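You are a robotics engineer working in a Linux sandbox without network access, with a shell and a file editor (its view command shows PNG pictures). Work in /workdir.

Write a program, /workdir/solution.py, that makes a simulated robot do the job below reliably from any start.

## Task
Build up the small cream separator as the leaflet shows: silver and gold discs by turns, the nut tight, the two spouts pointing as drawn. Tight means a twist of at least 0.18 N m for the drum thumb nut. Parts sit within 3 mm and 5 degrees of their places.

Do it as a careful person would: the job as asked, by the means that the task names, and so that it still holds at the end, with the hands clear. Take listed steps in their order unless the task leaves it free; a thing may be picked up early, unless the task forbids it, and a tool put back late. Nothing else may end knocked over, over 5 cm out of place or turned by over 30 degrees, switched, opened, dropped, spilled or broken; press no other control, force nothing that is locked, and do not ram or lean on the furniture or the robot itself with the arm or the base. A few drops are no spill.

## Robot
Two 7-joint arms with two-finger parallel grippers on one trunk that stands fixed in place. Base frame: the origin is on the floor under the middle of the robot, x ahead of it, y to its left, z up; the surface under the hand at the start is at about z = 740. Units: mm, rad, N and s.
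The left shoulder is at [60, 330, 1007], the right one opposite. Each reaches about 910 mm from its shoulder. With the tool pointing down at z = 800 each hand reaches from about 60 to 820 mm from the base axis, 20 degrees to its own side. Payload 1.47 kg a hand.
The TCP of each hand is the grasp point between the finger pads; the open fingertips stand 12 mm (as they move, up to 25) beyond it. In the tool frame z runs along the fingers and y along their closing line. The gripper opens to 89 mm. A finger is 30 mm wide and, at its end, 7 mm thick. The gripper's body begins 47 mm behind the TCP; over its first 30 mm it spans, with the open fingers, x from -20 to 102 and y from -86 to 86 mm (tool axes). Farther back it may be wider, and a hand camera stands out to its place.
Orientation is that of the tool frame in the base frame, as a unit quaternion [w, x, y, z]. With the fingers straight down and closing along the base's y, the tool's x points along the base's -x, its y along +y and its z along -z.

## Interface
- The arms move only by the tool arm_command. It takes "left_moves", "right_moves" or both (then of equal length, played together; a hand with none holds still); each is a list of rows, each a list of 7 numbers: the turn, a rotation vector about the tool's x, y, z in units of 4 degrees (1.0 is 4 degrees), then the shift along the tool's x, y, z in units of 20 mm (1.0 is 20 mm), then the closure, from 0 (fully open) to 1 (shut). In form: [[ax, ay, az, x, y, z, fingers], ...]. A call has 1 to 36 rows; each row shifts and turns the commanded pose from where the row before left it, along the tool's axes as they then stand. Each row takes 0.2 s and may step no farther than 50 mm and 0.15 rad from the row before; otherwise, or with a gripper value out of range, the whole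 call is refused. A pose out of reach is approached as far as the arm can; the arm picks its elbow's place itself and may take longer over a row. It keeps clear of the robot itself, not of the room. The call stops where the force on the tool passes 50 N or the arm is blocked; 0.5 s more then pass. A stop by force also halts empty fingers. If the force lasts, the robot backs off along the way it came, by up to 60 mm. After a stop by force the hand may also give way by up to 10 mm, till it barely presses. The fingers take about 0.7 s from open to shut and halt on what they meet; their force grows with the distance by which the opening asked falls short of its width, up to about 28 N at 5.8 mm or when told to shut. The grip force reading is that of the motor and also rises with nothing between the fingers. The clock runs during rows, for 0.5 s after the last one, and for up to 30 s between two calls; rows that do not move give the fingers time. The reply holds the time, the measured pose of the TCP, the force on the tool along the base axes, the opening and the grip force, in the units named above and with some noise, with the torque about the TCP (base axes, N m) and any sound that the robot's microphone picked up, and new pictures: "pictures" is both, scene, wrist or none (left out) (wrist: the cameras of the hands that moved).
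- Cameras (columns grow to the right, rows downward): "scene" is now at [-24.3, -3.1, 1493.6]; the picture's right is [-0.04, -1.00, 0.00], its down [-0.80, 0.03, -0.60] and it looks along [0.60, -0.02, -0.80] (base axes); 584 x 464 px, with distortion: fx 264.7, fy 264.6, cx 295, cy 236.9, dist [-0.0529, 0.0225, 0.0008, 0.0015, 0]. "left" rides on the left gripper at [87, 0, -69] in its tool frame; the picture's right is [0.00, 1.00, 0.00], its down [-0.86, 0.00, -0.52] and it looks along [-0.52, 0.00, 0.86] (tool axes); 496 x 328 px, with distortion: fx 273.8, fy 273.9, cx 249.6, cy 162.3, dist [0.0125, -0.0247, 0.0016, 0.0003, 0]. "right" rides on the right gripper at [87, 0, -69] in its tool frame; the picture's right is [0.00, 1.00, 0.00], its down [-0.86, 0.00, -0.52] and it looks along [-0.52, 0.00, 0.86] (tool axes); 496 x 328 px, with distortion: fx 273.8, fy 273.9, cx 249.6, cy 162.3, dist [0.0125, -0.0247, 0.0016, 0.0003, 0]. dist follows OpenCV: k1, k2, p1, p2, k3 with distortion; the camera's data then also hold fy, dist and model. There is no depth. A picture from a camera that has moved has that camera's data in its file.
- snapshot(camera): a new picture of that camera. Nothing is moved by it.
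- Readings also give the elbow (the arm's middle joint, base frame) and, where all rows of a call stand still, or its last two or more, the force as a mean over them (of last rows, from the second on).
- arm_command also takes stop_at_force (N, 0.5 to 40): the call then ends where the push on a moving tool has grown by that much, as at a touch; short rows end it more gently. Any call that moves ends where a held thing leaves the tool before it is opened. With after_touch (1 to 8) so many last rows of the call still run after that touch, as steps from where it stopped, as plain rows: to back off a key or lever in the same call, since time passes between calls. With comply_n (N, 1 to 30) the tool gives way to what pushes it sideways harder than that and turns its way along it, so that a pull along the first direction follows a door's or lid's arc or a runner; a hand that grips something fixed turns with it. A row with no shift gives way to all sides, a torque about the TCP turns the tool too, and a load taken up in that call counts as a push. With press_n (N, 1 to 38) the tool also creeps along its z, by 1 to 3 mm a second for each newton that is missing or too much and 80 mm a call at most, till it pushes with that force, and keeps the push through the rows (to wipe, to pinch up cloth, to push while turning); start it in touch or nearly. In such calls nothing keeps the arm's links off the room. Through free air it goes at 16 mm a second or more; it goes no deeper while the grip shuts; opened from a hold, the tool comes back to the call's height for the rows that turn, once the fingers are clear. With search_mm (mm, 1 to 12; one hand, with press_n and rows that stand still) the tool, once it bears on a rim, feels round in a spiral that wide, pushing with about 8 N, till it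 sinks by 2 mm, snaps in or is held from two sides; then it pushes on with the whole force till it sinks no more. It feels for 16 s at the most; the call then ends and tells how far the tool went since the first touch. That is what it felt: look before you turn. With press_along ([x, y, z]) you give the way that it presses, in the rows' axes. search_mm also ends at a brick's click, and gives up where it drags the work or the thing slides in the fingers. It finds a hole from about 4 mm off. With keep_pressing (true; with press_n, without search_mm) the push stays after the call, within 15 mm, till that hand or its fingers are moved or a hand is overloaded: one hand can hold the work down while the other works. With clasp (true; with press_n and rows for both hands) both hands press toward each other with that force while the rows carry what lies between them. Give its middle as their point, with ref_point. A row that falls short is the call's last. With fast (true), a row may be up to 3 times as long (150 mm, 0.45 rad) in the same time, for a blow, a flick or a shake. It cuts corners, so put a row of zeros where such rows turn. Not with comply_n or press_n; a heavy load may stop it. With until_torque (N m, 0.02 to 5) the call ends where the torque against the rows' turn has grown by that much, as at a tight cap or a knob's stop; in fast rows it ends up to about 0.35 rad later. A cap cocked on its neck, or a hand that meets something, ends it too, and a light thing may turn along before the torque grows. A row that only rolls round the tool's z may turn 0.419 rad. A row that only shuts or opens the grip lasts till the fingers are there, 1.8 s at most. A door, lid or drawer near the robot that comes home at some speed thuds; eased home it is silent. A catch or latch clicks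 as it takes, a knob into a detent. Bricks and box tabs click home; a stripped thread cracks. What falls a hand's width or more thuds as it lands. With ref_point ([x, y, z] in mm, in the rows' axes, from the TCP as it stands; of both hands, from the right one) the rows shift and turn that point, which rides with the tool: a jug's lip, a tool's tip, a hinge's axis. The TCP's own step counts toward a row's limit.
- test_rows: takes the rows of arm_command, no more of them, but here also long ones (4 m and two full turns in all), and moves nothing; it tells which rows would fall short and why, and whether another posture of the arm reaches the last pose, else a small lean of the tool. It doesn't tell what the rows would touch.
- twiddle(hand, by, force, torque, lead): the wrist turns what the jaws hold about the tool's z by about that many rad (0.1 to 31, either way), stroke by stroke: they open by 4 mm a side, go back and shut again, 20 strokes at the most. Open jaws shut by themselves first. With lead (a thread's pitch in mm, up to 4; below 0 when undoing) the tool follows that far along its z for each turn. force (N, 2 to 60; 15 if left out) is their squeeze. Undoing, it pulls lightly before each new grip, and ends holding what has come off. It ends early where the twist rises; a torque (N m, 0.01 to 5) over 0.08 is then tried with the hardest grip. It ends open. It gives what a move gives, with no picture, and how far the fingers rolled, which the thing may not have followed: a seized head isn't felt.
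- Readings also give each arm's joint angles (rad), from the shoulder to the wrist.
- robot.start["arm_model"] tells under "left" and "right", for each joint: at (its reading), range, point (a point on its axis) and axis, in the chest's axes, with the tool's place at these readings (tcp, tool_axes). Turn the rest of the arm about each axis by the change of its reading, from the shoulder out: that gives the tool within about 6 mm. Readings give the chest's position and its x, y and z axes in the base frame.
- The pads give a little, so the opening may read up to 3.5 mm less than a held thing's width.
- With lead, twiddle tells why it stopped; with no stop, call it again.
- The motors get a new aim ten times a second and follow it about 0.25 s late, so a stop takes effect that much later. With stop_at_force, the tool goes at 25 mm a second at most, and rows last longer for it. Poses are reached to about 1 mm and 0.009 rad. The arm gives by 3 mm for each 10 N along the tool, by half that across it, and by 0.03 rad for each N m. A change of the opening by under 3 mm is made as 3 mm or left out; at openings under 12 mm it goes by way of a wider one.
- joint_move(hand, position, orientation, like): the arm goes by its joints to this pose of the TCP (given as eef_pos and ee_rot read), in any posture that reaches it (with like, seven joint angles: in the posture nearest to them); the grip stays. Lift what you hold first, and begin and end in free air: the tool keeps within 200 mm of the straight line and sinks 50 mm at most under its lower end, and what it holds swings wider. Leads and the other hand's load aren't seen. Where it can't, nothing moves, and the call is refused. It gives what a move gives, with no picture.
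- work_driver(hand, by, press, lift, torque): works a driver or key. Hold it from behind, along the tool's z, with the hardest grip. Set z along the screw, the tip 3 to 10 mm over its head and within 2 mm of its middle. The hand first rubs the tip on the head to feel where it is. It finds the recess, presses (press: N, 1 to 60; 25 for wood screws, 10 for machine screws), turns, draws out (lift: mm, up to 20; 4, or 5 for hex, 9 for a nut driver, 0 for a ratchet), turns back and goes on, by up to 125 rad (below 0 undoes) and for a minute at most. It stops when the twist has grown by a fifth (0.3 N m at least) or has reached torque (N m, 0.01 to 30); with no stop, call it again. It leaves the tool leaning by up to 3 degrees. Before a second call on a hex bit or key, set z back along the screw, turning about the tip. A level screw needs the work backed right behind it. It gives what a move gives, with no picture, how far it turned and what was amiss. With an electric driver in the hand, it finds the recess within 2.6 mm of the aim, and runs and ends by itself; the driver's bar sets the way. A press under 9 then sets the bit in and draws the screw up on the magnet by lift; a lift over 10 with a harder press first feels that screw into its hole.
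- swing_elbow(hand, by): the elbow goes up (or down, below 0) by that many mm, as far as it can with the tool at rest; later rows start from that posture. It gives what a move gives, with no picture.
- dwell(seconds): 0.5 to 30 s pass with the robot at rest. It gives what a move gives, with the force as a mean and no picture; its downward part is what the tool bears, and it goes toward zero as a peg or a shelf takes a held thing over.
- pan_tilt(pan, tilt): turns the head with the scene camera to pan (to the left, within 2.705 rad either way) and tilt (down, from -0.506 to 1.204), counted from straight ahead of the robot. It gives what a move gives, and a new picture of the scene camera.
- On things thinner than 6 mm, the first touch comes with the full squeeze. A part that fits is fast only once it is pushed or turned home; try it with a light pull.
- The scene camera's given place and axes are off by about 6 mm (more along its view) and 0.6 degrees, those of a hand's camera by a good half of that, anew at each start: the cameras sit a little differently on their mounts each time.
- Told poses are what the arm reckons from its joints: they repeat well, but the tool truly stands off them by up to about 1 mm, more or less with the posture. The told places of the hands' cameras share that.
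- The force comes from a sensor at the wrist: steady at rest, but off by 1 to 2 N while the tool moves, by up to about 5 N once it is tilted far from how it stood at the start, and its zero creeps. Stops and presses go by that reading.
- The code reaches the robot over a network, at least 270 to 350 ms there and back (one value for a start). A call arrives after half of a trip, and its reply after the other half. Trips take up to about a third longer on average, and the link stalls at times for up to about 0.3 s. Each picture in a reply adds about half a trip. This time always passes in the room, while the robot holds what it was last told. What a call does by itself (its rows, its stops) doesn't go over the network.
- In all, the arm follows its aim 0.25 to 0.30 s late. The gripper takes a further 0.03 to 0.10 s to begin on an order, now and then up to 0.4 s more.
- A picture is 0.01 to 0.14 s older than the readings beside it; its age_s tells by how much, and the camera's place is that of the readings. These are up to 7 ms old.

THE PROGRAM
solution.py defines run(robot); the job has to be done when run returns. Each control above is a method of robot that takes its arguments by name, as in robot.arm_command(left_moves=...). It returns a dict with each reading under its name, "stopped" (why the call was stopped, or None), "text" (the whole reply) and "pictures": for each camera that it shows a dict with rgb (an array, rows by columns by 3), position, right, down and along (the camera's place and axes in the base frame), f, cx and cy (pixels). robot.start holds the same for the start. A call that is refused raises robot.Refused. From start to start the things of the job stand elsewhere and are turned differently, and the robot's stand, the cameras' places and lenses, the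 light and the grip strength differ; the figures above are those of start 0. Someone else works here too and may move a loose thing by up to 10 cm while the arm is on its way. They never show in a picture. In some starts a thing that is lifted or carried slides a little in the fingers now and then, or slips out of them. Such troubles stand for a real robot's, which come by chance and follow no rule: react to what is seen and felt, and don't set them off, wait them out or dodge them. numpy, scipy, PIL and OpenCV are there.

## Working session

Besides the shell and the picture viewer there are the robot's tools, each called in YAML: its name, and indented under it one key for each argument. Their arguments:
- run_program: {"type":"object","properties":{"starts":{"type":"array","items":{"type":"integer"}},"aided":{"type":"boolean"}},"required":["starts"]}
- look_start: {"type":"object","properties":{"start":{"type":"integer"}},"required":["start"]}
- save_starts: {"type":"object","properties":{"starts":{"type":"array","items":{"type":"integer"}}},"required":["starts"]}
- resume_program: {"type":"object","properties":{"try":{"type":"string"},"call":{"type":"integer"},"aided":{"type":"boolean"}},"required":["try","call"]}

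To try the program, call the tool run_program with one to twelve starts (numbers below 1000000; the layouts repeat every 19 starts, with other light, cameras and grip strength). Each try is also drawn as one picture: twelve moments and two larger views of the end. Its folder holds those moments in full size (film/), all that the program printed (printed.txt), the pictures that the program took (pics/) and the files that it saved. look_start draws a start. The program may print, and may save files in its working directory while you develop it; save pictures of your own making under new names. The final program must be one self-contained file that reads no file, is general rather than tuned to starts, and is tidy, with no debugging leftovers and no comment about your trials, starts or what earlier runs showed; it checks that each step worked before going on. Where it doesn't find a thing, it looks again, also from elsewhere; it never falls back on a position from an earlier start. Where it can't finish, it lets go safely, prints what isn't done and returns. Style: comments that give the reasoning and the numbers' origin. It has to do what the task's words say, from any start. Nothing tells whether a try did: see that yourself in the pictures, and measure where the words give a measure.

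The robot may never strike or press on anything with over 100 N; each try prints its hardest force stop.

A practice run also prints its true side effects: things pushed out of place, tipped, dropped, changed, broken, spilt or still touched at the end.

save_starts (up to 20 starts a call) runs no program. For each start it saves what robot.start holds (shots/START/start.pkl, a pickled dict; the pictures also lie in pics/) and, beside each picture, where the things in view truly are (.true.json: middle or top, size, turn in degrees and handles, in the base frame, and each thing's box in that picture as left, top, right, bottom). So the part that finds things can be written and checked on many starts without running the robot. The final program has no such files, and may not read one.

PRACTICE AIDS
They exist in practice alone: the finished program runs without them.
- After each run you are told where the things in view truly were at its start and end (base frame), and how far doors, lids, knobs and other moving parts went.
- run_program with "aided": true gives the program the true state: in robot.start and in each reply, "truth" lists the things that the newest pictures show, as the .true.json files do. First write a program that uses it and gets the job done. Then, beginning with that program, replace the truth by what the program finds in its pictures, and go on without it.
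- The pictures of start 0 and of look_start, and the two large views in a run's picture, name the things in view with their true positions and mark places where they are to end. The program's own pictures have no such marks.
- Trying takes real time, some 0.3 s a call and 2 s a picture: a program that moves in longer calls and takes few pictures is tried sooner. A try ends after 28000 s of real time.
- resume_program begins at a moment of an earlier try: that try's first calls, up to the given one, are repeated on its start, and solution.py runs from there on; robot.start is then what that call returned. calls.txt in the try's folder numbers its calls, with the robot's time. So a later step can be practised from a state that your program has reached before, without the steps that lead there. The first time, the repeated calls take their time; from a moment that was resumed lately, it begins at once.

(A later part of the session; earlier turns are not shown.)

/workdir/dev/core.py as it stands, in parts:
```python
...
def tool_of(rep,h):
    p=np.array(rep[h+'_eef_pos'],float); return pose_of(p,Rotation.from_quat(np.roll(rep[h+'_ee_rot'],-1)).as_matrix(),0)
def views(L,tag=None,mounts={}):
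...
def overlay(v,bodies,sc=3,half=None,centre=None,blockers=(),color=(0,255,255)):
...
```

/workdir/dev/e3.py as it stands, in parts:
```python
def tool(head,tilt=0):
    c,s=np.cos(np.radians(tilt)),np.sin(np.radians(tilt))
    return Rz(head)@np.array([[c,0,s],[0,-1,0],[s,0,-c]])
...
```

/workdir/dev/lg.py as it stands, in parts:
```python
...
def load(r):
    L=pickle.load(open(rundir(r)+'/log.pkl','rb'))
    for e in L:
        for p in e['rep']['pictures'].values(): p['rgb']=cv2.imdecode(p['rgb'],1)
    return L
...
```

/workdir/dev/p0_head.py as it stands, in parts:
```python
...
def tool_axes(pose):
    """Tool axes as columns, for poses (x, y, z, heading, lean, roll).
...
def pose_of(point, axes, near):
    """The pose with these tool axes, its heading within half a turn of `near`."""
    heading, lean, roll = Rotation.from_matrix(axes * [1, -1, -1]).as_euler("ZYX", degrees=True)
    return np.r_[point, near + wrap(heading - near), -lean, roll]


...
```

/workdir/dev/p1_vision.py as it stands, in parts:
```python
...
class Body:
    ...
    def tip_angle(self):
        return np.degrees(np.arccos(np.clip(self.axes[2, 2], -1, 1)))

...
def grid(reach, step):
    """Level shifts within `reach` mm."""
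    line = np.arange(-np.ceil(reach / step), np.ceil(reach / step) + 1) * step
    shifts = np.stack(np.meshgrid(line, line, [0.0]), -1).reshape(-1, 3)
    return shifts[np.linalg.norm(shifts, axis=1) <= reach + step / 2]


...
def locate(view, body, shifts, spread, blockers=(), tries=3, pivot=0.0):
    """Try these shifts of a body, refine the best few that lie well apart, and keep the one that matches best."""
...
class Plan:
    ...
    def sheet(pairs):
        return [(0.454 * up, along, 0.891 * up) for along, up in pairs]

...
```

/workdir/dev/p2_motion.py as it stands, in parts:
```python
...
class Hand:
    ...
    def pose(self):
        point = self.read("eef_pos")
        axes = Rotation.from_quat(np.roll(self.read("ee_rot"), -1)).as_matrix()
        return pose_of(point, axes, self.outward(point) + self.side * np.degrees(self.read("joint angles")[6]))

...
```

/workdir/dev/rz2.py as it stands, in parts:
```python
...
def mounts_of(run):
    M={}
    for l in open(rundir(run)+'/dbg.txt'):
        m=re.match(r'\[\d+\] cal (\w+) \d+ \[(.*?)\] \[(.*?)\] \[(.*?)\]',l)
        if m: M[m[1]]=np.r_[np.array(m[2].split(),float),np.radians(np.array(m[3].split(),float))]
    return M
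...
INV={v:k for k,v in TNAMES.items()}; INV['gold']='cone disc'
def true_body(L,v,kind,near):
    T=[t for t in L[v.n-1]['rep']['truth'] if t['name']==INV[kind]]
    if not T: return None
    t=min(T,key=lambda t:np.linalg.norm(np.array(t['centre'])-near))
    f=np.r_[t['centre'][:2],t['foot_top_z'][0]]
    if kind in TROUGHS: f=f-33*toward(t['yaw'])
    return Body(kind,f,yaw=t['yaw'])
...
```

View /workdir/tmp/a.png

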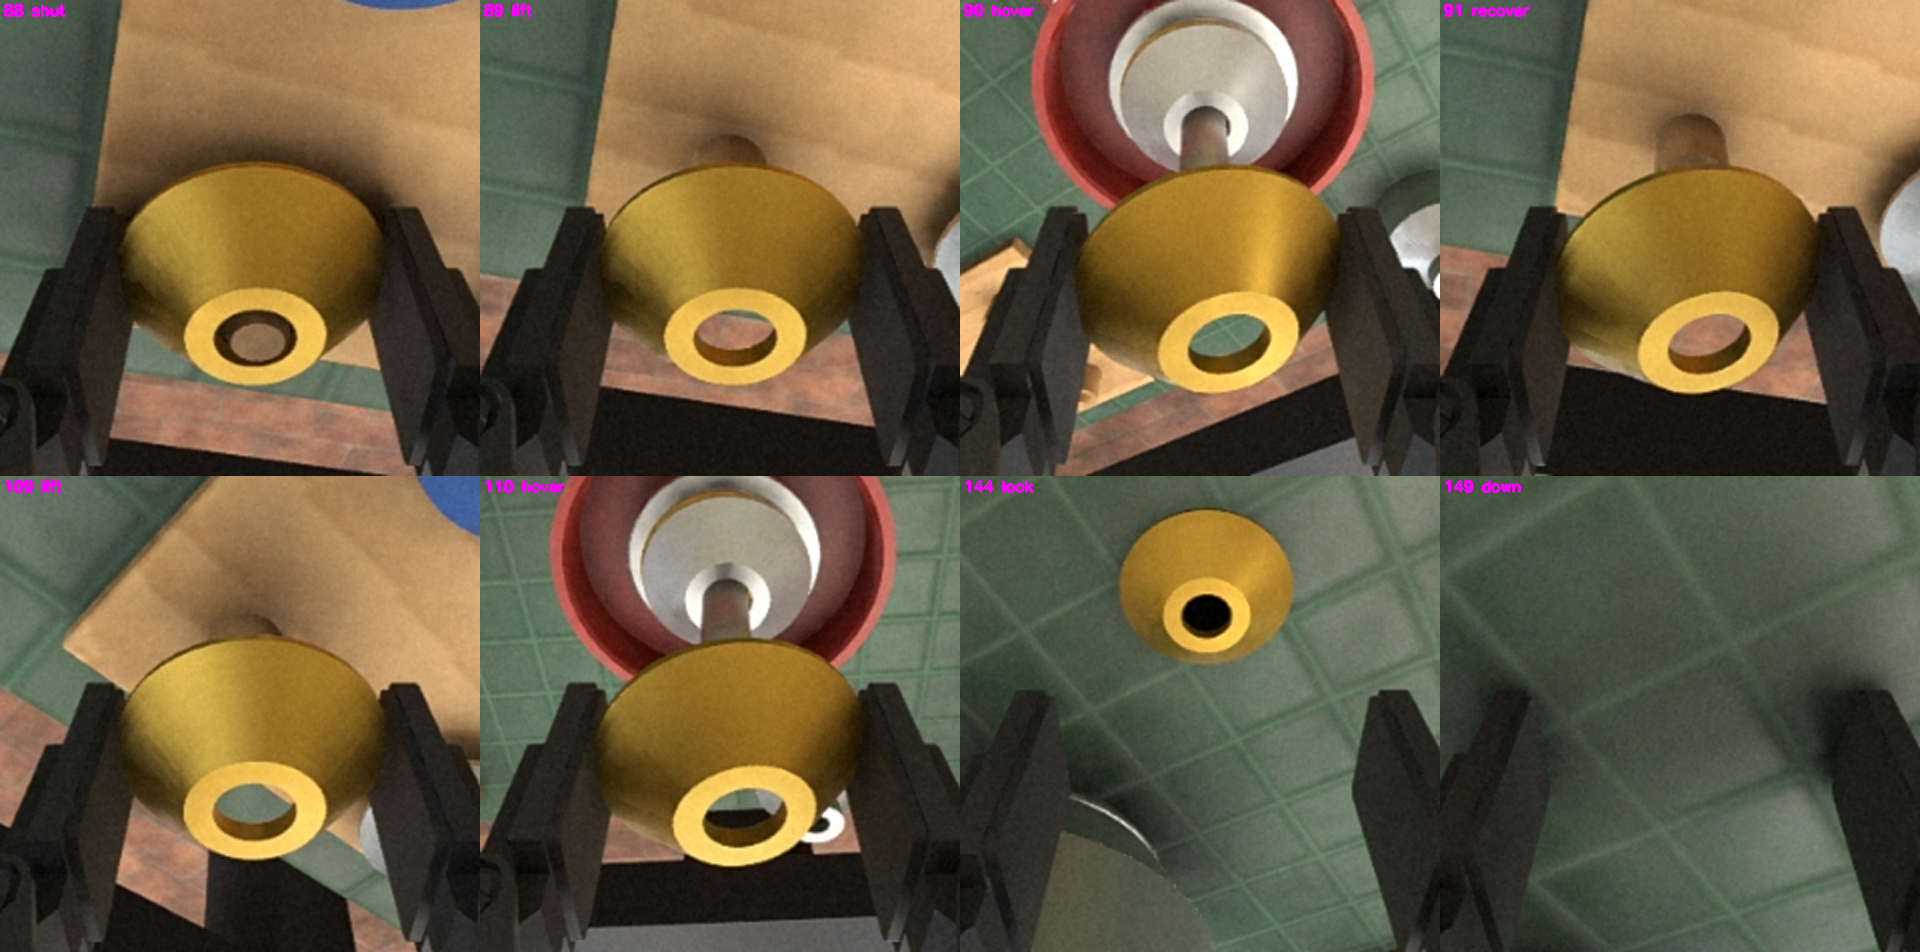

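```bash
cd /workdir/dev; cat > path.py <<'E'
from rz2 import *
def path(L,n):
    e=L[n-1]; h='left' if 'left_moves' in e['args'] else 'right'
    prev=[x for x in L[:n-1] if h+'_eef_pos' in x['rep']][-1]['rep']; pose=tool_of(prev,h); p=pose[:3]; A=tool_axes(pose); out=[pose]
    for r in np.array(e['args'][h+'_moves']):
        p=p+A@(r[3:6]*20); A=A@Rotation.from_rotvec(r[:3]*4,degrees=True).as_matrix(); out.append(pose_of(p,A,0))
    return np.array(out),prev,e['rep'],h
if __name__=='__main__':
    L=load(sys.argv[1])
    for n in map(int,sys.argv[2:]):
        P,a,b,h=path(L,n); print(n,a['time_s'],b['time_s'],a[h+'_joint angles'],b[h+'_joint angles'],a[h+'_finger_force'],b[h+'_finger_force']); print(P[:,:4].round(0).astype(int).tolist())
E
python3 path.py 37:73 90 110 111; python3 path.py 36:73 85; grep -h "held" ../runs/03[2367]_start*/dbg.txt | awk '{for(i=1;i<=NF;i++) if($i=="tip" && ($(i+1)>3.5 || $(i+2)<0.5)) print}' | cut -c1-120; grep -h TROUBLE ../runs/03[2367]_start*/dbg.txt | cut -d' ' -f3- | cut -c1-110| sort | uniq -c
```

```text
90 297.0 302.6 [0.623, -0.302, -0.915, 2.766, -0.428, 0.606, 0.321] [1.066, 0.489, -0.607, 1.525, 0.293, 1.22, -0.18] 17.9 16.1
[[370, 400, 808, 13], [369, 400, 833, 13], [383, 370, 833, 8], [396, 341, 833, 4], [409, 312, 833, -1], [422, 283, 833, -6], [435, 253, 833, -10], [449, 224, 833, -15], [462, 195, 833, -20], [475, 166, 833, -25], [488, 136, 833, -29], [501, 107, 833, -34], [501, 107, 863, -34], [501, 107, 892, -34], [501, 107, 922, -34], [501, 107, 952, -34], [513, 80, 952, -34], [526, 53, 951, -34], [538, 26, 951, -34], [550, -1, 951, -34], [550, -1, 951, -34], [550, -1, 951, -34]]
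110 372.5 378.2 [-0.508, -0.201, 0.312, 2.779, 0.113, 0.557, 0.443] [0.04, 0.51, 0.719, 1.536, -0.353, 1.223, 0.747] 18.3 16.8
[[370, 399, 807, 43], [370, 399, 832, 43], [373, 366, 832, 38], [376, 333, 832, 33], [379, 300, 832, 29], [383, 268, 832, 24], [386, 235, 832, 19], [389, 202, 832, 15], [392, 169, 832, 10], [395, 137, 832, 5], [398, 104, 832, 1], [401, 71, 832, -4], [401, 71, 861, -4], [401, 71, 891, -4], [401, 71, 921, -4], [401, 71, 950, -4], [430, 57, 950, -4], [459, 42, 950, -4], [489, 28, 950, -4], [518, 14, 950, -4], [547, -1, 950, -4], [547, -1, 950, -4], [547, -1, 950, -4]]
111 378.2 382.6 [0.04, 0.51, 0.719, 1.536, -0.353, 1.223, 0.747] [-0.503, -0.269, 0.403, 2.728, 0.164, 0.668, 0.438] 16.8 0.2
[[547, -1, 950, -4], [547, -1, 980, -4], [534, 27, 969, -1], [522, 56, 957, 3], [509, 84, 946, 6], [496, 113, 934, 9], [484, 141, 923, 13], [471, 170, 912, 16], [459, 198, 900, 19], [446, 227, 889, 23], [433, 255, 877, 26], [421, 284, 866, 29], [408, 312, 855, 33], [396, 340, 843, 36], [383, 369, 832, 39], [370, 397, 820, 43], [370, 397, 820, 43], [370, 397, 820, 43], [370, 397, 820, 43]]
85 300.1 305.6 [0.635, -0.302, -0.927, 2.766, -0.44, 0.602, 0.328] [1.056, 0.487, -0.592, 1.522, 0.283, 1.216, -0.176] 18.1 16.7
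[[370, 400, 808, 13], [370, 400, 833, 13], [383, 370, 833, 8], [396, 341, 833, 4], [409, 312, 832, -1], [422, 283, 832, -6], [435, 253, 832, -11], [448, 224, 832, -15], [462, 195, 832, -20], [475, 165, 832, -25], [488, 136, 832, -29], [501, 107, 832, -34], [501, 107, 862, -34], [501, 107, 892, -34], [501, 107, 921, -34], [501, 107, 951, -34], [513, 80, 951, -34], [525, 53, 951, -34], [537, 26, 951, -34], [549, -1, 951, -34], [549, -1, 951, -34], [549, -1, 951, -34]]
[213] held [-1.33 -0.23  1.09] tip 1.28 0.45 0.32 0.5 4.8
[214] held [ 0.43 -0.19  9.72] tip 0.64 0.43 0.2 0.5 4.8
[215] held [ 1.42 -0.28  3.72] tip 0.77 0.47 0.31 0.5 4.8
[129] held [ 1.13 -0.29 -0.33] tip 0.36 0.35 0.29 0.5 68.1
[130] held [ 1.34 -0.29 -0.46] tip 0.46 0.3 0.23 0.5 68.1
[131] held [6.02 0.58 0.4 ] tip 20.12 0.38 0.26 0.5 68.1
[216] held [ 0.27 -0.19 -0.87] tip 0.18 0.45 0.38 0.5 14.0
[217] held [-1.14  0.17  1.19] tip 0.39 0.46 0.4 0.5 14.0
[218] held [-0.98  0.19  0.91] tip 0.27 0.41 0.36 0.5 14.0
[85] held [ 0.95  0.36 -1.01] tip 0.38 0.43 0.31 0.94 53.6
[86] held [ 0.29  0.32 -0.98] tip 0.57 0.43 0.3 0.94 53.6
[163] held [ 1.28 -0.77  0.87] tip 0.61 0.4 0.32 0.5 5.5
[189] held [ 2.02 -0.16  3.86] tip 4.8 0.82 0.23 0.82 5.6
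[90] held [-0.95  0.2  -0.89] tip 0.47 0.36 0.26 0.9 53.2
[110] held [ 0.24  0.54 -1.41] tip 1.1 0.43 0.34 1.0 53.6
      2 no hand can take the gold disc 
      1 the cream spout does not sit right 
      2 the drum base is not where it was 
      1 the fingers met something over the cream spout 
      1 the fingers met something over the milk spout 
      1 the fingers met something over the thumb nut 
      1 the float chamber has gone from under the hand 
      1 the float is not where it was 
      1 the gold disc has gone from under the hand 
      2 the gold disc has shifted in the fingers 
      1 the gold disc was not found 
      1 the left hand stopped short (stopped in row 14 (left hand): the held thing left the tool; the commanded pose i
      1 the left hand stopped short (stopped in row 17 (left hand): the held thing left the tool; the commanded pose i
      1 the left hand stopped short (stopped in row 5 (left hand): the held thing left the tool; the commanded pose is
      2 the left hand stopped short (stopped in row 6 (left hand): the held thing left the tool; the commanded pose is
      1 the milk spout has gone from under the hand 
      2 the milk tank is not where it was 
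      5 the nut does not come tight 
      2 the right hand stopped short (stopped in row 11 (right hand): the held thing left the tool; the commanded pose
      1 the right hand stopped short (stopped in row 13 (right hand): the held thing left the tool; the commanded pose
      3 the right hand stopped short (stopped in row 5 (right hand): the held thing left the tool; the commanded pose 
```

```bash
cd /workdir/runs; grep -l "held \[ 0.43 -0.19  9.72\]" 03*/dbg.txt; grep -l "held \[6.02 0.58" 03*/dbg.txt; grep -l "held \[ 1.28 -0.77  0.87" 03*/dbg.txt; grep -h -B14 -A8 "held \[ 0.43 -0.19  9.72\]" 03*/dbg.txt | cut -c1-150; echo; grep -h -B8 -A4 "held \[6.02 0.58" 03*/dbg.txt | cut -c1-150; echo; grep -h -B8 -A7 "held \[ 1.28 -0.77  0.87" 03*/dbg.txt | cut -c1-150; grep "TROUBLE.*\(met\|gone\|sit right\)" 03[2367]*/dbg.txt
```

```text
033_start61/dbg.txt
033_start64/dbg.txt
036_start76/dbg.txt
[199] check nut [ 0.   -0.    2.19] tip 0.64 0.92 1.0
[199] ===== milk right [ 440.29 -297.8   788.87  138.57    0.      0.  ] [ 553.33 -204.96  893.33    2.57    0.      0.  ] -43.15
[200] look milk [-1.23  1.23 -0.28] 0.97 0.95
[200]   trough -0.75
[202] TROUBLE the fingers met something over the milk spout 
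[207] search ['milk'] [ 403.13 -337.28  740.  ] 0
[208]   stock milk [ 457. -274.  740.] 0.98
[208] ===== milk right [ 410.46 -245.44  788.85   57.99    0.      0.  ] [ 604.15 -140.13  893.33  -78.76    0.      0.  ] -43.37
[209] look milk [-0.78  0.29 -0.19] 0.97 1.0
[209]   trough 0.25
[211] down 0.89 0.85
[212] gap 4.8 26.9 [ 1.   0.6 -0.1]
[212] shut [-0.9  -0.34 -0.61] 0.45 0.02
[213] held [-1.33 -0.23  1.09] tip 1.28 0.45 0.32 0.5 4.8
[214] held [ 0.43 -0.19  9.72] tip 0.64 0.43 0.2 0.5 4.8
[215] held [ 1.42 -0.28  3.72] tip 0.77 0.47 0.31 0.5 4.8
[218] placed 0.37 [ 1.2  0.7 -1. ] 4.8 [0. 0. 0.]
[221] check milk [ 2.   -0.75  2.74] tip 1.79 0.98 0.95
[221]   trough 135.25
[221] ===== cream right [ 566.97 -305.81  788.85   38.02    0.      0.  ] [ 600.41 -173.    923.33 -114.23    0.      0.  ] -41.2
[222] look cream [ 0.12 -0.09 -0.15] 0.98 1.0
[224] down 0.89 0.91
[225] gap 6.1 27.1 [ 1.   0.4 -0.3]

[123] check top [-0.   -0.    1.76] tip 0.46 0.8 0.89
[123] ===== hood right [ 473.97 -127.43  775.55   66.06    0.      0.  ] [600.41 -99.69 878.68  23.07   0.     0.  ] -53.44
[125] look hood [0.83 2.16 0.24] 0.95 1.0
[127] down 0.88 0.79
[128] gap 68.1 27.7 [-0.6  0.1 -0.4]
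[128] shut [ 1.18  0.02 -0.  ] 0.36 -0.09
[129] held [ 1.13 -0.29 -0.33] tip 0.36 0.35 0.29 0.5 68.1
[130] held [ 1.34 -0.29 -0.46] tip 0.46 0.3 0.23 0.5 68.1
[131] held [6.02 0.58 0.4 ] tip 20.12 0.38 0.26 0.5 68.1
[134] placed 1.06 [-0.4  1.7  0.4] 68.1 [0. 0. 0.]
[137] check hood [ 0.   -0.   -0.37] tip 1.5 0.72 1.0
[137] ===== nut right [576.14  -0.64 768.2   62.53   0.     0.  ] [600.41 -99.69 931.35  23.07   0.     0.  ] -41.51
[138] look nut [0.71 1.95 0.04] 1.0 1.0

[150]   TEXT twiddle ['stopped: the twist at the wrist rose to the torque asked for']
[151] twiddle the twist at the wrist rose to the torque asked for 0.18 [549.8   -0.2  933.9  -98.28   0.15   0.17] nut [ 0.02 -0.06  0.24] 0.97
[157] check nut [0.   0.   1.02] tip 0.41 0.91 1.0
[157] ===== milk right [ 374.91 -138.65  788.82   32.95    0.      0.  ] [ 601.37  -15.6   893.17 -106.3     0.      0.  ] -43.67
[159] look milk [ 1.66 -0.34  0.07] 0.84 0.97
[161] down 0.87 0.84
[162] gap 5.5 27.0 [ 0.6 -0.6 -0.2]
[162] shut [ 2.53  3.05 -0.22] 0.4 0.08
[163] held [ 1.28 -0.77  0.87] tip 0.61 0.4 0.32 0.5 5.5
[164] held [ 0.17 -0.04  0.19] tip 0.49 0.81 0.33 0.5 5.5
[165] held [-0.36 -0.04  0.38] tip 0.09 0.82 0.74 0.81 5.5
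[168] placed -0.73 [ 0.8 -0.4  0.3] 5.5 [0. 0. 0.]
[171] check milk [-1.95 -0.01  0.86] tip 0.21 0.87 0.97
[171]   trough 136.75
[171] ===== cream right [ 630.33 -169.02  788.8    10.94    0.      0.  ] [596.25 -27.55 923.17  59.94   0.     0.  ] -53.69
[172] look cream [1.28 0.61 0.27] 0.96 1.0
032_start19/dbg.txt:[161] TROUBLE the milk spout has gone from under the hand 
032_start42/dbg.txt:[213] TROUBLE the cream spout does not sit right 
033_start61/dbg.txt:[202] TROUBLE the fingers met something over the milk spout 
033_start65/dbg.txt:[180] TROUBLE the fingers met something over the cream spout 
036_start70/dbg.txt:[198] TROUBLE the float chamber has gone from under the hand 
036_start72/dbg.txt:[134] TROUBLE the fingers met something over the thumb nut 
037_start73/dbg.txt:[149] TROUBLE the gold disc has gone from under the hand 
```

```bash
cd /workdir/dev; python3 - <<'E'
from rz2 import *
ims=[];lab=[]
for run,ns,k in (('33:61',(211,212,213,221),'milk'),('33:64',(127,128,129,131),'hood'),('36:76',(161,162,163,164),'milk')):
    L=load(run); M=mounts_of(run); print(run,M)
    for v in views(L,None,M):
        if v.n in ns:
            b=true_body(L,v,k,v.tool[:3]); t=[t for t in L[v.n-1]['rep']['truth'] if t['name']==INV[k]][0]
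            s=locate(v,b,grid(4,.7),(2,2,2,.04,.04,.3),tries=6)
            print(v.n,t['tilt'],(b.foot-v.tool[:3])@tool_axes(v.tool),s.foot-b.foot,s.tip_angle().round(1),s.merit,s.swell)
            ims.append(overlay(v,[s],3)[100:900,250:1250]); lab.append(v.n)
sheet([cv2.resize(i,None,fx=.55,fy=.55,interpolation=cv2.INTER_AREA) for i in ims],'/workdir/tmp/a.png',4,lab)
E
```

```text
33:61 {'right': array([ 1.73,  0.53, -0.88, -0.  ,  0.  ,  0.  ]), 'left': array([ 1.66, -0.54, -2.53, -0.  ,  0.  , -0.  ])}
211 0 [-0.07 56.39 48.79] [-0.12 -0.02 -0.63] 0.2 0.8925717955398321 0.35936095652550676
212 0 [-0.27 54.16 48.9 ] [-0.27 -0.46 -0.73] 0.2 0.8700853372028745 0.4121056707351631
213 0 [-0.02 54.01 49.5 ] [-0.57 -0.71  0.11] 0.0 0.8143816856452726 0.41654737513142776
221 2 [-19.5   44.01 137.53] [ 0.14 -2.24  0.55] 1.7 0.6352662796423757 -0.26265788161548953
33:64 {'right': array([ 0.82,  1.09, -0.39, -0.01, -0.  , -0.  ]), 'left': array([-1.18,  0.73,  0.45,  0.  , -0.  , -0.  ])}
127 0 [-0.59 -2.78 36.2 ] [1.18 0.29 0.24] 0.1 0.8825503663003663 -0.17506346145409088
128 0 [-0.5  -0.63 36.4 ] [1.28 0.09 0.23] 0.2 0.9118040637307555 -0.09216166004390705
129 0 [-0.75  0.03 36.9 ] [0.53 0.58 0.48] 0.2 0.9118040637307555 -0.1304194399512311
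131 0 [-0.42  0.32 37.1 ] [ 0.99 -0.03  0.65] 0.4 0.9773139745916516 -0.09323497613822543
36:76 {'right': array([ 1.26,  0.2 ,  3.11, -0.01,  0.  , -0.  ]), 'left': array([ 0.26, -0.57, -2.93, -0.01, -0.  ,  0.  ])}
161 0 [-1.29 56.12 49.79] [-0.12  1.24 -0.79] 0.1 0.8660676849356095 0.168994307830982
162 0 [ 1.8  53.52 49.8 ] [-0.37  0.61 -0.68] 0.1 0.8372876539463735 0.17688668551770195
163 0 [ 1.12 54.23 49.76] [-0.12  1.37 -0.37] 0.2 0.7404565348584999 0.20594777155729949
164 0 [ 1.31 54.14 50.74] [ 0.38  0.46 -0.  ] 0.4 0.795540909498799 0.34814368460655676
```

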